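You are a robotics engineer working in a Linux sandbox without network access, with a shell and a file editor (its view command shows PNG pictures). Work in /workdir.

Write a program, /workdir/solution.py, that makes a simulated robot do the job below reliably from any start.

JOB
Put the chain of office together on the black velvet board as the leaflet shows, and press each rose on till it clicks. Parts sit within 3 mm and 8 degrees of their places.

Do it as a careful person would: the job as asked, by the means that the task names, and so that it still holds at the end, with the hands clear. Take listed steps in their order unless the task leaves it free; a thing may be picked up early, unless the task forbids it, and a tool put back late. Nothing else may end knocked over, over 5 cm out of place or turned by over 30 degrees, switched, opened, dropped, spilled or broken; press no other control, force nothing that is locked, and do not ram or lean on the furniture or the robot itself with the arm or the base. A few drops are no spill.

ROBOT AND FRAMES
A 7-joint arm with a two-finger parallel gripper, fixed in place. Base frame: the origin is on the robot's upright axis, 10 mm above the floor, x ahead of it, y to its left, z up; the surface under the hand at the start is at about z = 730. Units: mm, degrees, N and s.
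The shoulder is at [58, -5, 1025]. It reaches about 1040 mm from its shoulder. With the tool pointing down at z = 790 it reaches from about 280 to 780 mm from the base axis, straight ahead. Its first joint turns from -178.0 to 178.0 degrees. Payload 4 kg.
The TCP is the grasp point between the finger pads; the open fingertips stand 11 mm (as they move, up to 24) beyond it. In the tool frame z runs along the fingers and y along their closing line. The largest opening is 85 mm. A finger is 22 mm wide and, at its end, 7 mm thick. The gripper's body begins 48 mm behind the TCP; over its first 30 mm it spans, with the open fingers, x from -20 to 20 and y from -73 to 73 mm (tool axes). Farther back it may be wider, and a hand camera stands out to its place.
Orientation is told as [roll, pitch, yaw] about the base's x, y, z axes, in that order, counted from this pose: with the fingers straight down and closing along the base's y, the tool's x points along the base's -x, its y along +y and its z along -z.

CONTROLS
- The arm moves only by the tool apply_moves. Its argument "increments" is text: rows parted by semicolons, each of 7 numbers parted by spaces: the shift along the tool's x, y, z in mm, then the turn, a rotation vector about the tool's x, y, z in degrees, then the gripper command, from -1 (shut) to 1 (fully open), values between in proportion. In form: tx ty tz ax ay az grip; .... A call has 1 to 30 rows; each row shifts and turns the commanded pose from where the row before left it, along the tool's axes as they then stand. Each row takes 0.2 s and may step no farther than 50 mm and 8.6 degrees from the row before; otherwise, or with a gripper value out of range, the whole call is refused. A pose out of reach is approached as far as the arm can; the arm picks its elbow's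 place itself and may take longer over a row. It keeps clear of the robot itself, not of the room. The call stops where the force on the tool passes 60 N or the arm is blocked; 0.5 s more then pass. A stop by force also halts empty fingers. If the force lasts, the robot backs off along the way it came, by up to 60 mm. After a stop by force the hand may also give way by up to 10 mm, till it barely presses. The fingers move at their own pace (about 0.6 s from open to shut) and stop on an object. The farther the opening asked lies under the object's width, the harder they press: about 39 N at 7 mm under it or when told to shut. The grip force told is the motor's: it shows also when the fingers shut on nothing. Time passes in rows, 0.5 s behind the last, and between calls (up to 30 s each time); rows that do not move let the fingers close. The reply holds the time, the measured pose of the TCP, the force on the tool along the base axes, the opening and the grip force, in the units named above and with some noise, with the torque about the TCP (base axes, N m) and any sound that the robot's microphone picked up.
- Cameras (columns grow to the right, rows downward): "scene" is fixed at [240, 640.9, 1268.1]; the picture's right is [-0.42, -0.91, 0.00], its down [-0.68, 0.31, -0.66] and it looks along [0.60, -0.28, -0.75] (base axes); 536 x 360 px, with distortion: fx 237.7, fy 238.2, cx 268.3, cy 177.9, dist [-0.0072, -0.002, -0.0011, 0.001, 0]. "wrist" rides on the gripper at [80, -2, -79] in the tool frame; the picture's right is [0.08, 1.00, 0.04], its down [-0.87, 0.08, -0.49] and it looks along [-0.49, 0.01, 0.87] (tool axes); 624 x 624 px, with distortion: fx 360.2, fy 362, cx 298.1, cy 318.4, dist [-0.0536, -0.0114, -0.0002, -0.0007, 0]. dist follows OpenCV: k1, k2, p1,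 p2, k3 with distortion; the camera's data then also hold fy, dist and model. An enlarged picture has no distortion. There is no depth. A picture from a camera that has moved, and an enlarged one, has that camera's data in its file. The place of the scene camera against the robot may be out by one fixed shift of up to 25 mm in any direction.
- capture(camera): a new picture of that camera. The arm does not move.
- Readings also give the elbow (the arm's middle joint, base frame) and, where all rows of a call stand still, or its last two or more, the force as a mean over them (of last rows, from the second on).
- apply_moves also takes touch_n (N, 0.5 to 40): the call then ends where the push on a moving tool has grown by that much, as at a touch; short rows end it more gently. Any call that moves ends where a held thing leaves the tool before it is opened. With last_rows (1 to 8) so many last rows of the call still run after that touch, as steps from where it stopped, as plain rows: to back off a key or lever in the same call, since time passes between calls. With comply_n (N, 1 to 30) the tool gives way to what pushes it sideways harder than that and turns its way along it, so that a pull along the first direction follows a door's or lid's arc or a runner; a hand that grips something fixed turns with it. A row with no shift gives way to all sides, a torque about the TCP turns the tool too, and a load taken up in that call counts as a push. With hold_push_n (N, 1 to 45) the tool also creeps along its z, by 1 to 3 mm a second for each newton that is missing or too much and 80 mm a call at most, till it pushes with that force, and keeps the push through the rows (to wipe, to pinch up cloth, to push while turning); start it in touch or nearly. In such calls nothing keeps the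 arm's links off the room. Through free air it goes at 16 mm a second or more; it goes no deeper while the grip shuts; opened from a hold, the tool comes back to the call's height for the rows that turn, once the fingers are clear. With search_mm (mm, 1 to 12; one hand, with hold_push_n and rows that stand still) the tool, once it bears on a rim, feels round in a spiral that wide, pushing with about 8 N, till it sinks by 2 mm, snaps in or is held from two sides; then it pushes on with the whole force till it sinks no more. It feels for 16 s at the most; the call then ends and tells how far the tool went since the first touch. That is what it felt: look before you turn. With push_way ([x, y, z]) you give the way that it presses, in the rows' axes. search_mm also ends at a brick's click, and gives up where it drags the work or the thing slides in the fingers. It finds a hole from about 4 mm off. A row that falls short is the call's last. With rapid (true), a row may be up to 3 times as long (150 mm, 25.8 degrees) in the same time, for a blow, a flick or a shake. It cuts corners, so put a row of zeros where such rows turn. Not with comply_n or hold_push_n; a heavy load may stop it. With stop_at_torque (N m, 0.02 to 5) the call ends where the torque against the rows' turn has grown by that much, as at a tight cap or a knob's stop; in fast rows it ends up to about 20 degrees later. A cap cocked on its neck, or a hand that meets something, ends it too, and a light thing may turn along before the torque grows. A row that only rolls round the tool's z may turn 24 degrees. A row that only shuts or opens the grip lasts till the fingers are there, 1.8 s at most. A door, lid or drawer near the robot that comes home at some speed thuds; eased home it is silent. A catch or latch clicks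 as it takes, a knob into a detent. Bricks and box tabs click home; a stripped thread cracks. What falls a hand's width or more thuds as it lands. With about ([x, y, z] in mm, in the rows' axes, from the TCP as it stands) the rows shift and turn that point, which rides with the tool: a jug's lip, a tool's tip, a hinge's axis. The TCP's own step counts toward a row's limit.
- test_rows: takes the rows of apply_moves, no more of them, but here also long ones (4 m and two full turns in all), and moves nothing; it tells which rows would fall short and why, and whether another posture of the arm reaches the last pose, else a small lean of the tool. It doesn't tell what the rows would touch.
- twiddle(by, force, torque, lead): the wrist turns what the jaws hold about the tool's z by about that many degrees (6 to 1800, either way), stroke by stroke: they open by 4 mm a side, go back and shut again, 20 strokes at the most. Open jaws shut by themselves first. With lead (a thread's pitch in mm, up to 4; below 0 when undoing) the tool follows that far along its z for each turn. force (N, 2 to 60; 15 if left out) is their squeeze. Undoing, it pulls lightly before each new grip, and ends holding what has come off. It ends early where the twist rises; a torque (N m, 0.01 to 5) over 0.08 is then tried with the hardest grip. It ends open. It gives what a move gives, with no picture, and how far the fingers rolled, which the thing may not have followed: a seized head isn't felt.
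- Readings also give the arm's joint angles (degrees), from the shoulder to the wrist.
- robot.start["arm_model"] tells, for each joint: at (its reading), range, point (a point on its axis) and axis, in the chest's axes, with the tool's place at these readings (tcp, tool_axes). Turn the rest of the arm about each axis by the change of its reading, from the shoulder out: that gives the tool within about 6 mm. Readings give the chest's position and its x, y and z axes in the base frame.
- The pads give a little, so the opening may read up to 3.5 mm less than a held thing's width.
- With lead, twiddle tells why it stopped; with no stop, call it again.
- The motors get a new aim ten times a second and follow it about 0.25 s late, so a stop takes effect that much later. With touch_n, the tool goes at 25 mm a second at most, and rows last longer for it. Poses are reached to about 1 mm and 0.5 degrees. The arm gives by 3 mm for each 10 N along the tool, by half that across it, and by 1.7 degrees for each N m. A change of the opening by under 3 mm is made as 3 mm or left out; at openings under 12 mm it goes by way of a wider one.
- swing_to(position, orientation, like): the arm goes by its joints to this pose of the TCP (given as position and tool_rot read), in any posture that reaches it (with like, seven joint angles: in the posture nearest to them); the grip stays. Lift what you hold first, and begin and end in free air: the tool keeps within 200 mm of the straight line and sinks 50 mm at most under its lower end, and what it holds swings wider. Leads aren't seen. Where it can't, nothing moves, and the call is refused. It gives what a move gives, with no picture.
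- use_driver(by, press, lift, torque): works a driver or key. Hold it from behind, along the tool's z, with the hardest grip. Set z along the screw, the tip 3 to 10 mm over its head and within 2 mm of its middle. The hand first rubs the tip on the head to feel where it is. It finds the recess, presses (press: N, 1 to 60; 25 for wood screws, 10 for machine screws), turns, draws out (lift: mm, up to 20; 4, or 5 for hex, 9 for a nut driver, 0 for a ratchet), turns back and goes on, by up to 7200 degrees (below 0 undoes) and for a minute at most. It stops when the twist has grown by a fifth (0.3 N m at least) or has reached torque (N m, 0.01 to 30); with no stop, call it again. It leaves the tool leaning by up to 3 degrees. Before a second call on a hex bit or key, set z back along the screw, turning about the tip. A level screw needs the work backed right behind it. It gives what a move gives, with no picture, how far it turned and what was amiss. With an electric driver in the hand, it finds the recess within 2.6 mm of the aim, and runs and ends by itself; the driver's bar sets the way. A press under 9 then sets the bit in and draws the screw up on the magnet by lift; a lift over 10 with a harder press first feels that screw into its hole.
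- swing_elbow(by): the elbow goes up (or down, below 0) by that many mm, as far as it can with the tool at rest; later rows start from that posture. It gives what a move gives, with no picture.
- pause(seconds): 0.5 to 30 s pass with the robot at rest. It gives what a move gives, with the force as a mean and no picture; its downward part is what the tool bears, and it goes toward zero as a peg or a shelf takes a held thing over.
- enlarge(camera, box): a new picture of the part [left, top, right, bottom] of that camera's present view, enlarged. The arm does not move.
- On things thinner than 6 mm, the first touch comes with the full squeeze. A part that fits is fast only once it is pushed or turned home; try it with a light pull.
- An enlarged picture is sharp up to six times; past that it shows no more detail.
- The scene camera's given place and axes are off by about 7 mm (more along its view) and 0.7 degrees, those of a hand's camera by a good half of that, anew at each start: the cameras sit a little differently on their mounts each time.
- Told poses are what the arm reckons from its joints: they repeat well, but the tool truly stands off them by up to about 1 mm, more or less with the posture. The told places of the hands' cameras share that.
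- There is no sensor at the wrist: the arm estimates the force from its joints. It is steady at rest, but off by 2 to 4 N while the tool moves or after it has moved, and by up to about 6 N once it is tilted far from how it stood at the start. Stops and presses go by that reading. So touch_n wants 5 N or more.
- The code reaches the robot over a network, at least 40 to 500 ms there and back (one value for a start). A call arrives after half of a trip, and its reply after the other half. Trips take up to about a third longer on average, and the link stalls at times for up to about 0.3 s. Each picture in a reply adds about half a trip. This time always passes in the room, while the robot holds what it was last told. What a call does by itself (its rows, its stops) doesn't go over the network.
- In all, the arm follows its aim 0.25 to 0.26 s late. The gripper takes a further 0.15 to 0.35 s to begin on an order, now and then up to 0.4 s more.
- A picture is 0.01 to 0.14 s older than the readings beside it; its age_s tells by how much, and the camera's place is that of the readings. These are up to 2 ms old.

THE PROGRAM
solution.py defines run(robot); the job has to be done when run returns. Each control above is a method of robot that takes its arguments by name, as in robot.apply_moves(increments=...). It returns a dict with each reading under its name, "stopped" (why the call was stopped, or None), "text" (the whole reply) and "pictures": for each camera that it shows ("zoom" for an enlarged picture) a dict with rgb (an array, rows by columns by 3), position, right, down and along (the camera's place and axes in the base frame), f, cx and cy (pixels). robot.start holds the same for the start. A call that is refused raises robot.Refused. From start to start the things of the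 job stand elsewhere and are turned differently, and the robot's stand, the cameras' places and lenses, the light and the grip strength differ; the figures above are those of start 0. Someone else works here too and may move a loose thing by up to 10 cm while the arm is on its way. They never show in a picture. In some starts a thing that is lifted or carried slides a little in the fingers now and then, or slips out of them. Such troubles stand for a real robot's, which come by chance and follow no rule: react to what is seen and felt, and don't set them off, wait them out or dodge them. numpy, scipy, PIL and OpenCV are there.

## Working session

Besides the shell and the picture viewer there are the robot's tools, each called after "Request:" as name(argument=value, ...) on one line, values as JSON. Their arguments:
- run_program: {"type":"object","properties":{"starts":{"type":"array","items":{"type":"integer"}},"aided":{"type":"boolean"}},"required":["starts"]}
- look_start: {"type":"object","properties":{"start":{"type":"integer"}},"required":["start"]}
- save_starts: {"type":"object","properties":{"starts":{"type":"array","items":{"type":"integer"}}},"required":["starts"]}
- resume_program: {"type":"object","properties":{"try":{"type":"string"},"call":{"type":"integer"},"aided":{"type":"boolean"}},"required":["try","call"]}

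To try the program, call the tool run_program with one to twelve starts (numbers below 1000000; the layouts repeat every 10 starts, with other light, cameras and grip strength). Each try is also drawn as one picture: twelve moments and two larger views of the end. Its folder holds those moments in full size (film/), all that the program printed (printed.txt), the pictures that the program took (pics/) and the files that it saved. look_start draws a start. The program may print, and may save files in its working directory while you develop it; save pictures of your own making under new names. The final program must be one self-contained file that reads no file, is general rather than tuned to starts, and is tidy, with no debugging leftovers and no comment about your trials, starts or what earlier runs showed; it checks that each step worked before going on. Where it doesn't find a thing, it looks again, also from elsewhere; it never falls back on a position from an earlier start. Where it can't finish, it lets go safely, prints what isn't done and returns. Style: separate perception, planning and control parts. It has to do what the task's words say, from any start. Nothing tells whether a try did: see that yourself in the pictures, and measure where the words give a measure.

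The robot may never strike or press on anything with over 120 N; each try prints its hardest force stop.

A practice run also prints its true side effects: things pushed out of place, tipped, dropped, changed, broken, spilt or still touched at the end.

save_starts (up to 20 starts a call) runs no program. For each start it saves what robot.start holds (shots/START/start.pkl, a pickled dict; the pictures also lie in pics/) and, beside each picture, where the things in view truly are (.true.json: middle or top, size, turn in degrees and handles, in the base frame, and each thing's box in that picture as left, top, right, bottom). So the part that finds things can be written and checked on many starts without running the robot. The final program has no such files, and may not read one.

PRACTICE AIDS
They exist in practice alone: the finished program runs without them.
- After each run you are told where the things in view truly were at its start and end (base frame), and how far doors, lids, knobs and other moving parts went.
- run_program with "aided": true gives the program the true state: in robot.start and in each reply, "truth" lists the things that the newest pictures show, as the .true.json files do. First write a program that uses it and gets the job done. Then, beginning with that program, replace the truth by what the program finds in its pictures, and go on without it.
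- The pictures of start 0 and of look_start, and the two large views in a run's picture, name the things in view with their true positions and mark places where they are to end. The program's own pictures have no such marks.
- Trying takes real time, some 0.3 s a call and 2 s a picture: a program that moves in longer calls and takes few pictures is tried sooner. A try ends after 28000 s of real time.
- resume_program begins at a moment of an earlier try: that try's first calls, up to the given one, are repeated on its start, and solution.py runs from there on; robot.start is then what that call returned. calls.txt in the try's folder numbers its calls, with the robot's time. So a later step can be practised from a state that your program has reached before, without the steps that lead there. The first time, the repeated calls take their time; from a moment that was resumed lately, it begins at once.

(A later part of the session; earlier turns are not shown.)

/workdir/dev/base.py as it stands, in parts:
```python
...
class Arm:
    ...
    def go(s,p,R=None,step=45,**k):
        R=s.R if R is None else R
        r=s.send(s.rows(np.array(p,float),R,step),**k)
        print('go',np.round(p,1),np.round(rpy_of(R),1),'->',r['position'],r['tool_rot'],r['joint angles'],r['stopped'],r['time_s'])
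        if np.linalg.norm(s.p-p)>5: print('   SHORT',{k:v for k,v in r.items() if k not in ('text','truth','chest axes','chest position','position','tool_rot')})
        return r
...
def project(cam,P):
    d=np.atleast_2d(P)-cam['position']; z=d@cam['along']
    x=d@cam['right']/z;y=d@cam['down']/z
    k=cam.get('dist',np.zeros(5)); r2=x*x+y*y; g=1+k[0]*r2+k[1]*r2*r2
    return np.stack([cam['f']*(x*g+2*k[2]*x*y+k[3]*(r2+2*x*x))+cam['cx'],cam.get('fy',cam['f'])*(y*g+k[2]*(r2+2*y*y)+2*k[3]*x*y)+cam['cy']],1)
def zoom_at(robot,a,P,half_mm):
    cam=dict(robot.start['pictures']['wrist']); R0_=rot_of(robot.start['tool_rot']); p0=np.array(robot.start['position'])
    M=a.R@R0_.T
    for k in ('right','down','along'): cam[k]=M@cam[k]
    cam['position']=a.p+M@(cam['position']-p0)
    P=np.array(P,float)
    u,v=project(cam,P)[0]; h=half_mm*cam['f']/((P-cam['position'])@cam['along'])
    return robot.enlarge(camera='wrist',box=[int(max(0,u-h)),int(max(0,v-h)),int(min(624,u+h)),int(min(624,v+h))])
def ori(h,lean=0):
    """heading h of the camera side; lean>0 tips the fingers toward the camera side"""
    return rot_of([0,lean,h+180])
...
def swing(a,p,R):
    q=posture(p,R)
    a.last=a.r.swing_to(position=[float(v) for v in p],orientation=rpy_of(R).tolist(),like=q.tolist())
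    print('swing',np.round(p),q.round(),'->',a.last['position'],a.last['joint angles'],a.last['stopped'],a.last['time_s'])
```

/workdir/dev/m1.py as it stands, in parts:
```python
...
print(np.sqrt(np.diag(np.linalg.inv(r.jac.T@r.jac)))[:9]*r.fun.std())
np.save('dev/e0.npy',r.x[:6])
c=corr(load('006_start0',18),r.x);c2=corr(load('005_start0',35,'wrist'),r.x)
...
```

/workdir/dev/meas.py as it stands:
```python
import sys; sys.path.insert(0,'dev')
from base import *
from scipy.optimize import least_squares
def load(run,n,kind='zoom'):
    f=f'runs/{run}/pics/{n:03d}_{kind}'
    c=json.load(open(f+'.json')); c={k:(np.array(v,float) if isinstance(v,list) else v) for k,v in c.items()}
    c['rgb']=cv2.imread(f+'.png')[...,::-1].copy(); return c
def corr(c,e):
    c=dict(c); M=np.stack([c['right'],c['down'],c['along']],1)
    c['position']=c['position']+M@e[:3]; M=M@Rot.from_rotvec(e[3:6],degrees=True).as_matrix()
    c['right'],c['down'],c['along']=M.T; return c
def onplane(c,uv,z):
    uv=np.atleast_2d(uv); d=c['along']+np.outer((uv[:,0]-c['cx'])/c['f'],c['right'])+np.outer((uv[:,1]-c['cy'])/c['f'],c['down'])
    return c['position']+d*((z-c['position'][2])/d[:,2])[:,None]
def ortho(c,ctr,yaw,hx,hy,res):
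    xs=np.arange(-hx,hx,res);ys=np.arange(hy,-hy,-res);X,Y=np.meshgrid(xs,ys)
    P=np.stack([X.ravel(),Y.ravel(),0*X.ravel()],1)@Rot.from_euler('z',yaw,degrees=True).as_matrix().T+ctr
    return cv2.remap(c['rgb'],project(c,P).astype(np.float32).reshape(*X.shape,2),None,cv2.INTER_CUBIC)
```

View /workdir/dev/m.png

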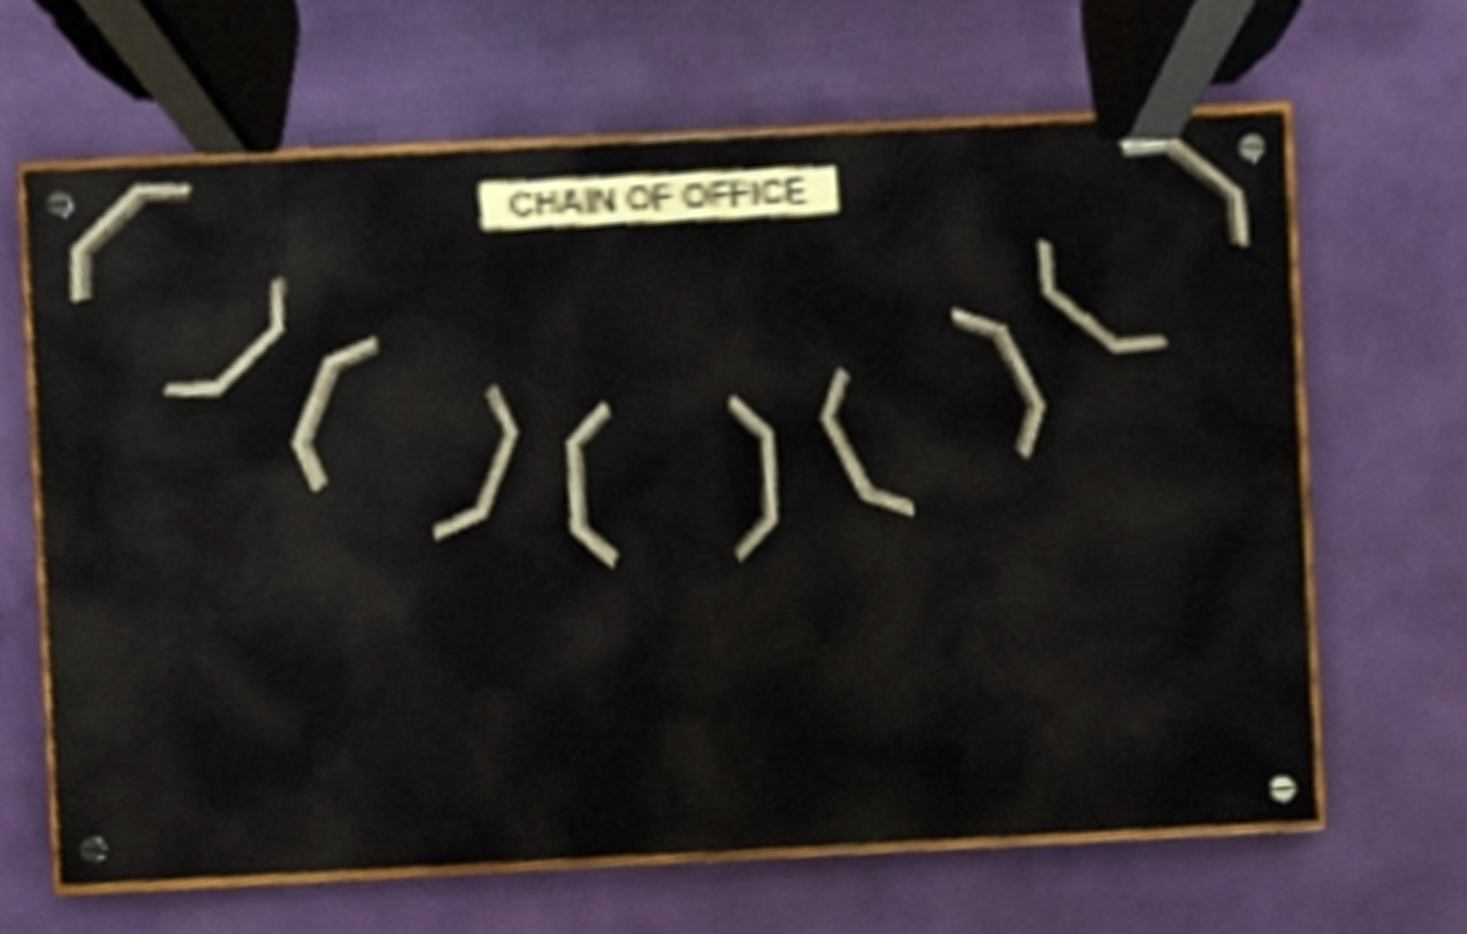

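```bash
cd /workdir && cat > dev/dims.py <<'EOF'
from meas import *
np.set_printoptions(precision=2,suppress=True,linewidth=170)
def seg(a,b,face=None,step=1.0,trim=0.8):
    a,b=np.array(a,float),np.array(b,float);L=np.linalg.norm(b-a);n=step if step>=3 else 10
    s=np.linspace(.1,.9,int(n))[:,None];t=(b-a)/L
    N=np.array([0,0,1.]) if face is None else np.array([t[1]*face[0],-t[0]*face[0],face[1]])
    return np.hstack([a+s*(b-a),np.tile(t,(len(s),1)),np.tile(N/np.linalg.norm(N),(len(s),1))])
def circ(x,y,z,r,n=24,face=None):
    a=np.arange(n)*2*np.pi/n+.05;c,s=np.cos(a),np.sin(a);f=np.array(face or (0,1.));f=f/np.linalg.norm(f)
    return np.stack([x+r*c,y+r*s,z+0*a,-s,c,0*a,c*f[0],s*f[0],f[1]+0*a],1)
def octa(a,b,c,o=0):
    a,b,c=a+o,b+o,c+o*(2-2**.5)
    return np.array([(a-c,-b),(a,-b+c),(a,b-c),(a-c,b),(-a+c,b),(-a,b-c),(-a,-b+c),(-a+c,-b)])
def poly(q,z,face=None,idx=None,n=10):
    return np.vstack([seg([*q[i],z],[*q[(i+1)%len(q)],z],face,n) for i in (idx or range(len(q)))])
def move(E,x,y,z,yaw):
    R=Rot.from_euler('z',yaw,degrees=True).as_matrix()
    return np.hstack([E[:,:3]@R.T+[x,y,z],E[:,3:6]@R.T,E[:,6:]@R.T])
def search(c,E,reach):
    d=c['position']-E[:,:3];dist=np.linalg.norm(d,axis=1);vis=(d*E[:,6:]).sum(1)/dist>0.25
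    u=project(c,E[:,:3]);t=project(c,E[:,:3]+.1*E[:,3:6])-u;t/=np.linalg.norm(t,axis=1)[:,None];n=np.stack([-t[:,1],t[:,0]],1)
    k=c['f']/np.median(-d@c['along']);R=max(2,reach*k);o=np.arange(-np.ceil(R)-1,np.ceil(R)+1.1,.5)
    if 'g' not in c: c['g']=cv2.GaussianBlur(np.sqrt(c['rgb'].astype(np.float32)@np.float32([.5,.5,0])+30)*20,(0,0),.8)
    pr=cv2.remap(c['g'],(u[:,None]+o[None,:,None]*n[:,None]).astype(np.float32),None,cv2.INTER_CUBIC,borderMode=cv2.BORDER_REPLICATE)
    g=np.abs(pr[:,2:]-pr[:,:-2]);o=o[1:-1];m=g[:,1:-1];pk=(m>=g[:,:-2])&(m>g[:,2:])&(m>2.5)
    sc=pk*np.minimum(m,12)*np.exp(-.5*(o[1:-1]/R*2)**2);i=sc.argmax(1);r=np.arange(len(i))
    off=o[i+1]+.25*(g[r,i]-g[r,i+2])/np.minimum(g[r,i]-2*g[r,i+1]+g[r,i+2],-1e-6)
    ok=vis&(sc.max(1)>0)&(u.min(1)>3)&(u.max(1)<620)
    return ok,u+off[:,None]*n,n/k
def fit(model,par,views,poses,fixed=(),reaches=(2,1.5,1,.7,.5,.4,.3),show=None,sig=.3):
    # views: (cam, pose index); every view may shift by sig
    names=[k for k in par if k not in fixed];nv=len(views);npo=len(poses)
    x=np.r_[[par[k] for k in names],np.ravel(poses),np.zeros(3*nv)];x0=x.copy();n0=len(names)
    def edges(x):
        M=model(**{**par,**dict(zip(names,x))});po=x[n0:n0+4*npo].reshape(-1,4);sh=x[n0+4*npo:].reshape(-1,3)
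        return [move(M,*(po[j,:3]+sh[i]),po[j,3]) for i,(c,j) in enumerate(views)]
    for it,re in enumerate(reaches):
        S=[search(c,E,re) for (c,j),E in zip(views,edges(x))]
        def res(x):
            r=[((project(c,E[:,:3])-q)*n).sum(1)[ok] for (c,j),E,(ok,q,n) in zip(views,edges(x),S)]
            return np.r_[np.concatenate(r),x[n0+4*npo:]*.1/sig,(x-x0)[:n0]*(.03 if it>1 else 30)]
        r=least_squares(res,x,loss='cauchy',f_scale=re/4,max_nfev=12);x=r.x
    print({k:round(float(v),2) for k,v in zip(names,x)});print(x[n0:n0+4*npo].reshape(-1,4),'med',np.median(np.abs(r.fun)),'shift',x[n0+4*npo:].reshape(-1,3).std(0))
    ims=[]
    for (c,j),E in zip(views,edges(x)):
        im=c['rgb'][...,::-1].copy();ok=search(c,E,.3)[0];d=c['position']-E[:,:3];vis=(d*E[:,6:]).sum(1)/np.linalg.norm(d,axis=1)>.25
        for u,o in zip(project(c,E[vis,:3]),ok[vis]): cv2.circle(im,tuple((u*8).round().astype(int).tolist()),9,(255,255,0) if o else (0,0,255),-1,cv2.LINE_AA,3)
        ims.append(im)
    return ims
def board(R,st,a,b,c,d,w,h1,h2,lx,y0,y1,lz,vx,v0,v1):
    I=[0,1,2,4,5,6];N=np.vstack([poly(octa(a,b,c),h1,(-1,1),I,6),poly(octa(a,b,c,d),h2,None,I,6),poly(octa(a,b,c,w),h2,None,I,6)])
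    out=[move(N,R*np.sin(np.radians(k*st)),R-R*np.cos(np.radians(k*st)),0,k*st) for k in range(-2,3)]
    return np.vstack(out+[poly([(lx,y0),(lx,y1),(-lx,y1),(-lx,y0)],lz),poly([(vx,v0),(vx,v1),(-vx,v1),(-vx,v0)],0,n=30)])
def plate(a,b,c,h,bv,ph,pr,gx,gh,gr):
    return np.vstack([poly(octa(a,b,c),h-bv,(1,1)),poly(octa(a,b,c,-bv),h),poly(octa(a,b,c),0,(1,0)),circ(0,0,ph,pr,16),circ(gx,0,gh,gr,12),circ(-gx,0,gh,gr,12)])
def link(e,ro,ri,h,bw,gr,gh):
    out=[circ(0,0,gh,gr,24,(1,1))]
    for s in (1,-1):
        o=circ(s*e,0,h,ro,32);k=o[:,6+0]*0+s*(o[:,0]-s*e)/ro>-.8
        out+=[o[k],circ(s*e,0,0,ro,32,(1,0))[k],circ(s*e,0,h,ri,20)]
    return np.vstack(out)
def rose(r,h,pc,pr,ph):
    out=[circ(0,0,h,r,90),circ(0,0,0,r,60,(1,0))]
    for k in range(5):
        o=circ(pc,0,ph,pr,36,(1,.4));out.append(move(o[(o[:,0]-pc)/pr>.1],0,0,0,72*k))
    return np.vstack(out)
def pend(a,b,c,h,bv,ph,pr,gx,gh,gr,sy,ro,ri,sh,br,bh,wr,wh,sw,swh):
    an=np.arange(24)*np.pi/12;rr=np.where(np.arange(24)%2,ri,ro)
    return np.vstack([plate(a,b,c,h,bv,ph,pr,gx,gh,gr),poly(np.stack([rr*np.cos(an),rr*np.sin(an)-sy],1),sh,n=4),circ(0,-sy,bh,br,40,(-1,.1)),circ(0,-sy,sh,br,40,(1,.1)),circ(0,-sy,wh,wr,30),seg([sw,-22,swh],[sw,-40,swh]),seg([-sw,-22,swh],[-sw,-40,swh])])
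if __name__=='__main__':
    e=np.load('dev/e0.npy');L=lambda r,ns,j=0:[(corr(load(r+'_start0',n),e),j) for n in ns]
    out=[]
    ims=fit(board,dict(R=208,st=22.3,a=26.8,b=21,c=9.6,d=2.5,w=4.3,h1=2,h2=4.5,lx=54.2,y0=78,y1=92,lz=0.3,vx=187,v0=-110,v1=102),L('006',(6,8,11,13,15,18,20,22,25,27,31,33,36,38,41))+L('005',(18,23,32)),[(496,227.4,742,-87.15)],fixed=('b','lz'),reaches=(3,3,3,2,1.5,1,.7,.5,.4))
    out+=[ims[5],ims[14],ims[16]]
    ims=fit(plate,dict(a=26.2,b=20.3,c=9,h=7,bv=1,ph=19.3,pr=1.9,gx=14.5,gh=11.5,gr=1.4),L('006',(92,95,97,99,102))+L('003',(17,20))+L('005',(28,),1),[(401,524,730.5,-21),(441,466,730.5,-21)]);out+=[ims[0]]
    ims=fit(link,dict(e=25.8,ro=6.2,ri=2.8,h=4,bw=3,gr=4.8,gh=10.5),L('006',(60,62,65,67,70))+L('003',(27,30))+L('005',(8,),1)+L('005',(13,),2),[(566,-157,730.5,-167),(671,-98,730.5,91),(657,-263,730.5,8)],fixed=('bw',));out+=[ims[7]]
    ims=fit(rose,dict(r=20.5,h=8,pc=11.5,pr=8,ph=8.5),L('006',(45,47,50,52,55))+L('005',(3,))+L('006',(75,77,80,82,85),1),[(568,-82,730.5,101),(376,-176,730.5,-87)]);out+=[ims[7]]
    cv2.imwrite('dev/m.png',np.vstack([np.hstack(out[:3]),np.hstack(out[3:6])]))
EOF
time python dev/dims.py
```

```text
{'R': 195.54, 'st': 23.99, 'a': 26.69, 'c': 9.17, 'd': 1.36, 'w': 4.3, 'h1': 1.02, 'h2': 2.99, 'lx': 54.01, 'y0': 78.89, 'y1': 93.05, 'vx': 191.45, 'v0': -112.81, 'v1': 103.26}
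[[495.33 226.6  742.68 -87.05]] med 0.10067475359527836 shift [0.31 0.33 0.4 ]
{'a': 26.44, 'b': 20.57, 'c': 8.82, 'h': 6.82, 'bv': 0.98, 'ph': 18.42, 'pr': 1.97, 'gx': 15.64, 'gh': 11.13, 'gr': 1.48}
[[401.89 523.49 732.12 -20.72]
 [439.91 464.03 732.88 -23.75]] med 0.01740086968861844 shift [0.11 0.12 0.2 ]
{'e': 25.28, 'ro': 6.64, 'ri': 2.9, 'h': 3.66, 'gr': 5.06, 'gh': 10.43}
[[ 566.02 -157.47  731.97 -166.77]
 [ 670.61  -99.04  731.58   92.96]
 [ 655.91 -263.45  732.04    8.77]] med 0.023886954555415396 shift [0.15 0.22 0.11]
{'r': 22.0, 'h': 7.57, 'pc': 12.21, 'pr': 8.89, 'ph': 7.53}
[[ 568.63  -83.12  731.72  101.92]
 [ 376.74 -177.27  731.38  -86.44]] med 0.027580029168257185 shift [1.07 1.85 2.71]
real	0m27.248s
user	0m45.542s
sys	0m0.163s
```

View /workdir/dev/m.png

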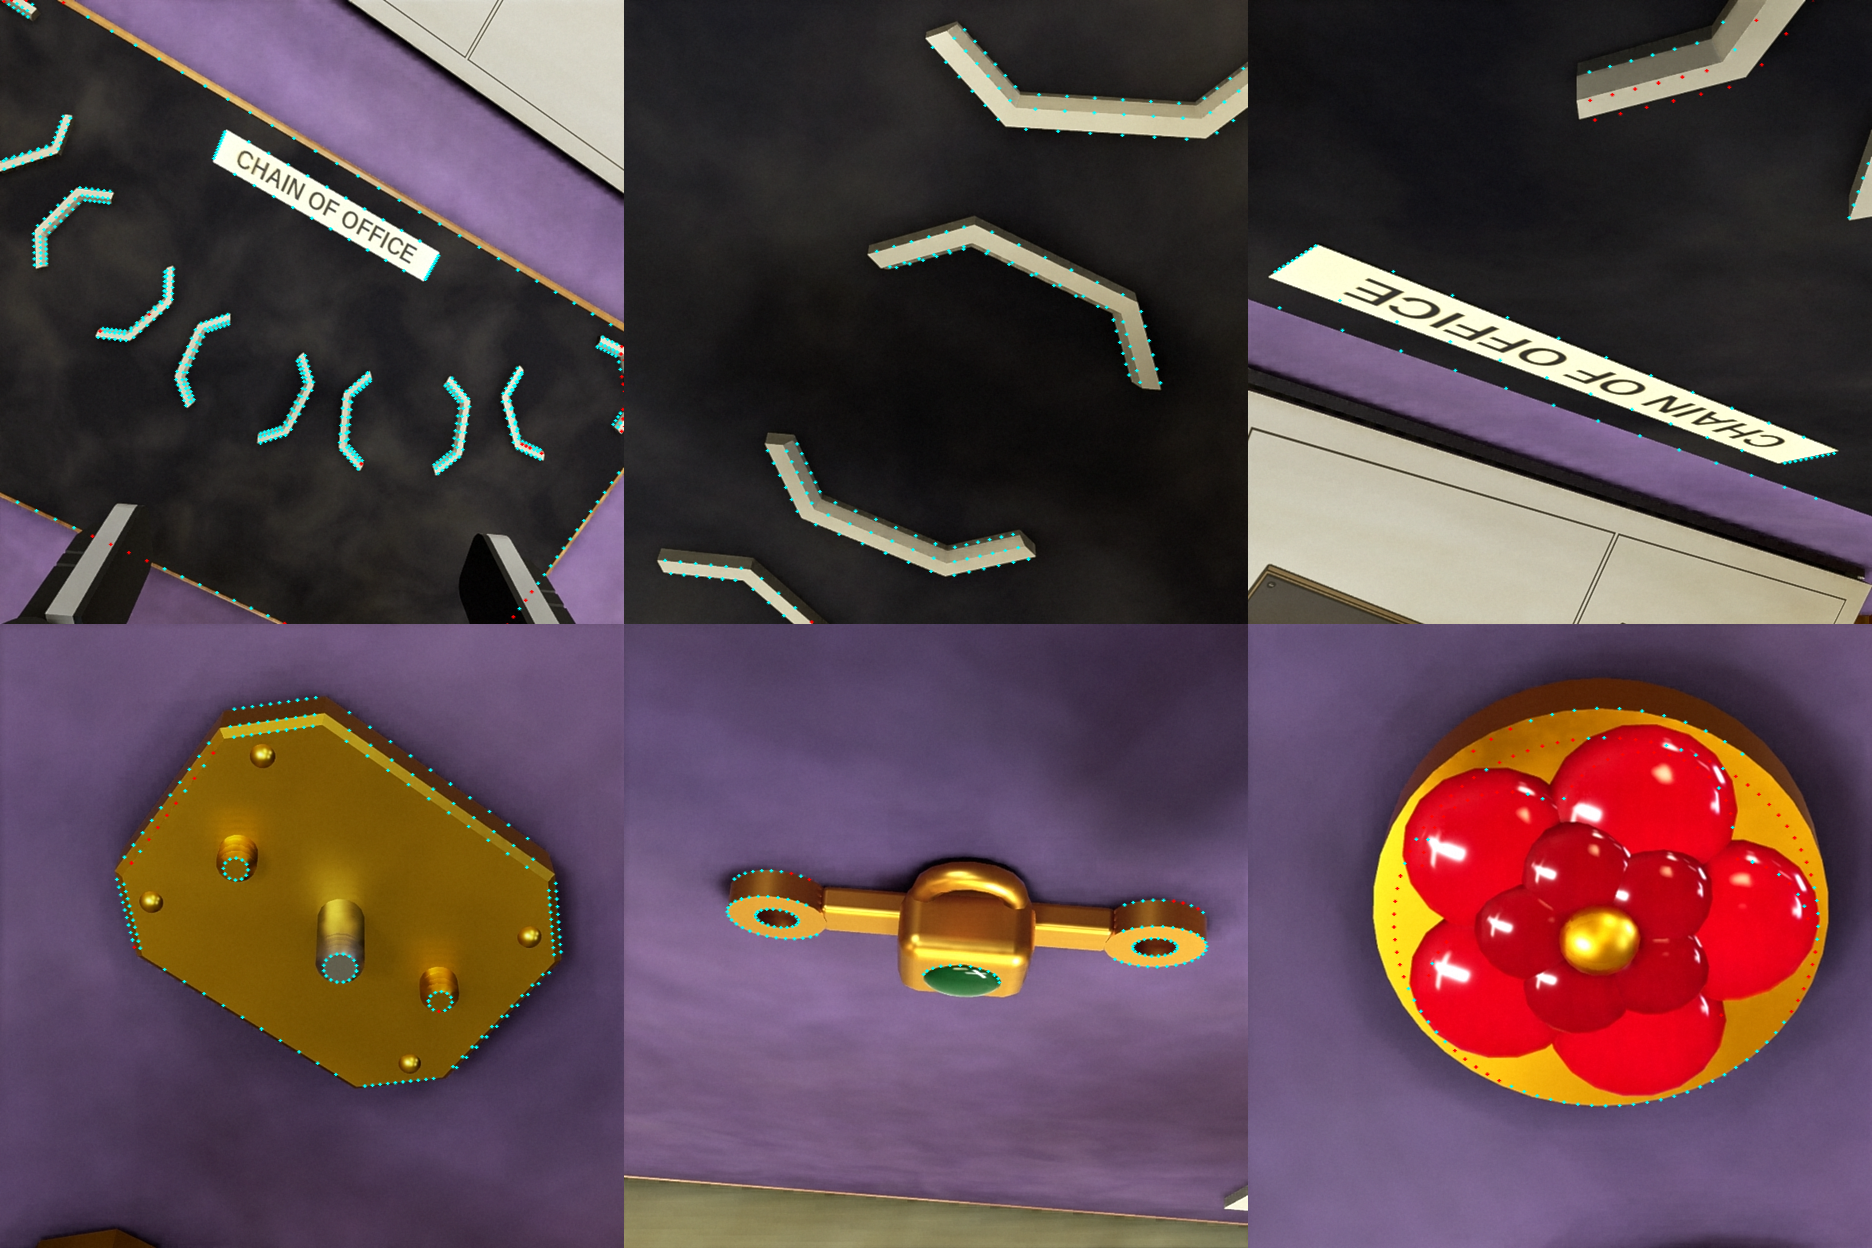

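```bash
cd /workdir && cat > dev/dims2.py <<'EOF'
from dims import *
e=np.load('dev/e0.npy');L=lambda r,ns,j=0:[(corr(load(r+'_start0',n),e),j) for n in ns]
out=[]
ims=fit(board,dict(R=195.5,st=24,a=27,b=21.1,c=9.2,d=2.0,w=4.3,h1=2,h2=4.3,lx=54.0,y0=78.9,y1=93,lz=0.3,vx=191.4,v0=-112.8,v1=103.3),L('006',(6,8,11,13,18,20,22,25,31,33,36,38,41))+L('005',(18,23,32)),[(495.33,226.6,742,-87.05)],fixed=('b','lz'),reaches=(1.2,1,1,.8,.7,.5,.4))
out+=[ims[12],ims[14]]
ims=fit(rose,dict(r=22,h=7.6,pc=12.2,pr=8.9,ph=7.8),L('006',(45,47,50,52,55))+L('005',(3,))+L('006',(75,77,80,82,85),1),[(568.2,-82.5,731.8,101.9),(376.3,-176.5,731.8,-86.5)],reaches=(1.2,1,1,.8,.7,.5,.4));out+=[ims[7]]
P={'a': 26.44, 'b': 20.57, 'c': 8.82, 'h': 6.82, 'bv': 0.98, 'ph': 18.42, 'pr': 1.97, 'gx': 15.64, 'gh': 11.13, 'gr': 1.48}
V=L('006',(105,108,110,112));c=V[3][0]
p=onplane(c,np.array([[40+291*.442,150+(1206-770)*.442]]),732+18.4)[0];q=onplane(c,np.array([[40+936*.442,150+(1029-770)*.442]]),739)[0];print(p,q,np.linalg.norm((p-q)[:2]))
ims=fit(pend,dict(P,sy=66.5,ro=27,ri=19.5,sh=3.7,br=18.5,bh=6,wr=8.2,wh=7,sw=2.6,swh=3.7),V,[(p[0],p[1],732,69)],fixed=tuple(P),reaches=(1.5,1.2,1,1,.8,.7,.5,.4));out+=[ims[3]]
cv2.imwrite('dev/m.png',np.vstack([np.hstack(out[:2]),np.hstack(out[2:])]))
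EOF
time python dev/dims2.py
```

```text
{'R': 195.52, 'st': 23.98, 'a': 26.69, 'c': 9.27, 'd': 1.36, 'w': 4.28, 'h1': 0.98, 'h2': 2.9, 'lx': 53.96, 'y0': 78.83, 'y1': 92.97, 'vx': 191.25, 'v0': -112.7, 'v1': 103.22}
[[495.36 226.58 742.84 -87.06]] med 0.10661119330714984 shift [0.32 0.34 0.41]
{'r': 22.0, 'h': 7.58, 'pc': 12.21, 'pr': 8.88, 'ph': 7.54}
[[ 568.66  -83.1   731.75  101.92]
 [ 376.71 -177.22  731.55  -86.39]] med 0.024902938466783868 shift [0.36 0.18 0.11]
[645.27 551.35 750.4 ] [708.99 528.63 739.  ] 67.6437877713086
{'sy': 66.64, 'ro': 29.95, 'ri': 22.32, 'sh': 4.08, 'br': 19.14, 'bh': 7.68, 'wr': 8.84, 'wh': 8.27, 'sw': 2.65, 'swh': 4.27}
[[645.59 550.66 731.94  69.79]] med 0.05227839616566983 shift [0.13 0.35 0.4 ]
real	0m18.524s
user	0m31.822s
sys	0m0.155s
```

View /workdir/dev/m.png

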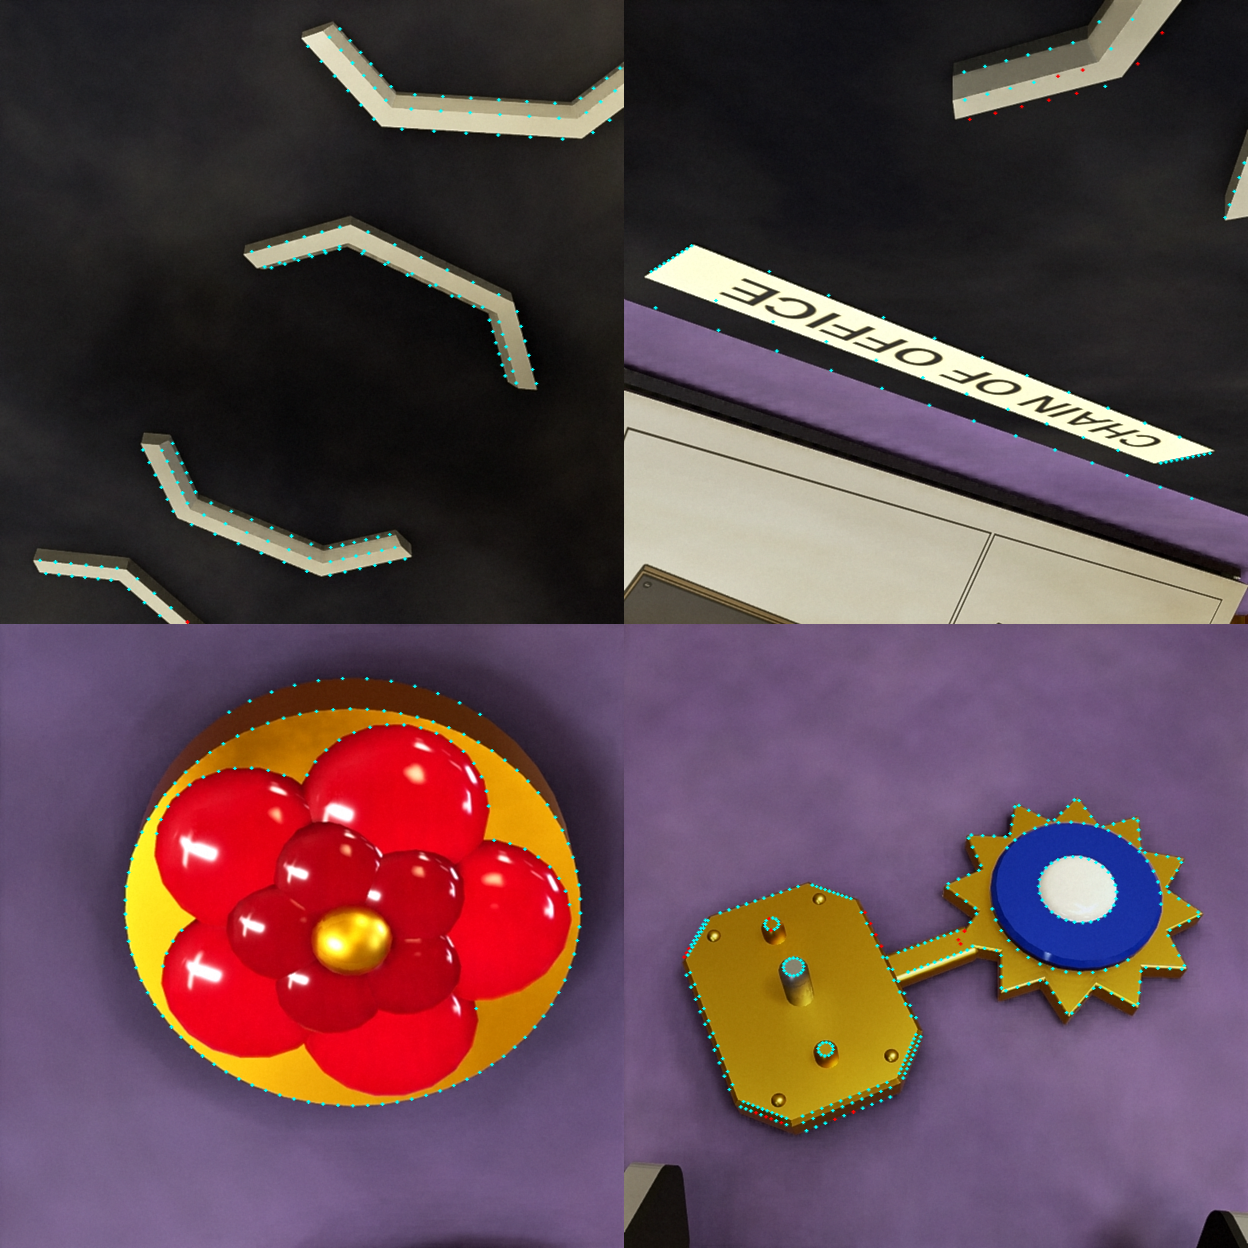

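```bash
cd /workdir && cat dev/base.py > solution.py; cat >> solution.py <<'EOF'
def run(robot):
    a=Arm(robot)
    X,Y=np.meshgrid(np.arange(-700,1300,8.),np.arange(-1300,1300,8.));P=np.stack([X.ravel(),Y.ravel(),np.full(X.size,740.)],1)
    M=np.zeros(X.shape,bool)
    for c in robot.start['pictures'].values():
        uv=project(c,P).astype(np.float32);dd=P-c['position'];uv[(dd@c['along'])/np.linalg.norm(dd,axis=1)<0.45]=-9
        im=cv2.remap(cv2.GaussianBlur(c['rgb'],(0,0),1.5),uv.reshape(*X.shape,2),None,cv2.INTER_LINEAR).astype(float)+12
        M|=(im[...,2]>1.08*im[...,1])&(im[...,0]>1.08*im[...,1])
    n,l,st,ce=cv2.connectedComponentsWithStats(M.astype(np.uint8));m=l==1+st[1:,4].argmax()
    c=np.array([X[m].mean(),Y[m].mean()]);az=np.degrees(np.arctan2(c[1],c[0]-60))
    at=lambda az,r,z:[60+r*np.cos(np.radians(az)),r*np.sin(np.radians(az)),z]
    swing(a,at(az,400,1080),ori(az,25))
    robot.capture(camera='wrist')
    try:
        sc=robot.start['pictures']['scene'];Q=a.p-80*a.R[:,2];u,v=project(sc,Q)[0];h=170*sc['f']/((Q-sc['position'])@sc['along'])
        robot.enlarge(camera='scene',box=[int(max(0,u-h)),int(max(0,v-h)),int(min(536,u+h)),int(min(360,v+h))])
    except Exception as e: pass
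    zoom_at(robot,a,at(az,680,740),280)
    for d in (-35,35):
        a.go(at(az+d,400,1080),ori(az+d,35));robot.capture(camera='wrist')
EOF
```

```text
(no output)
```

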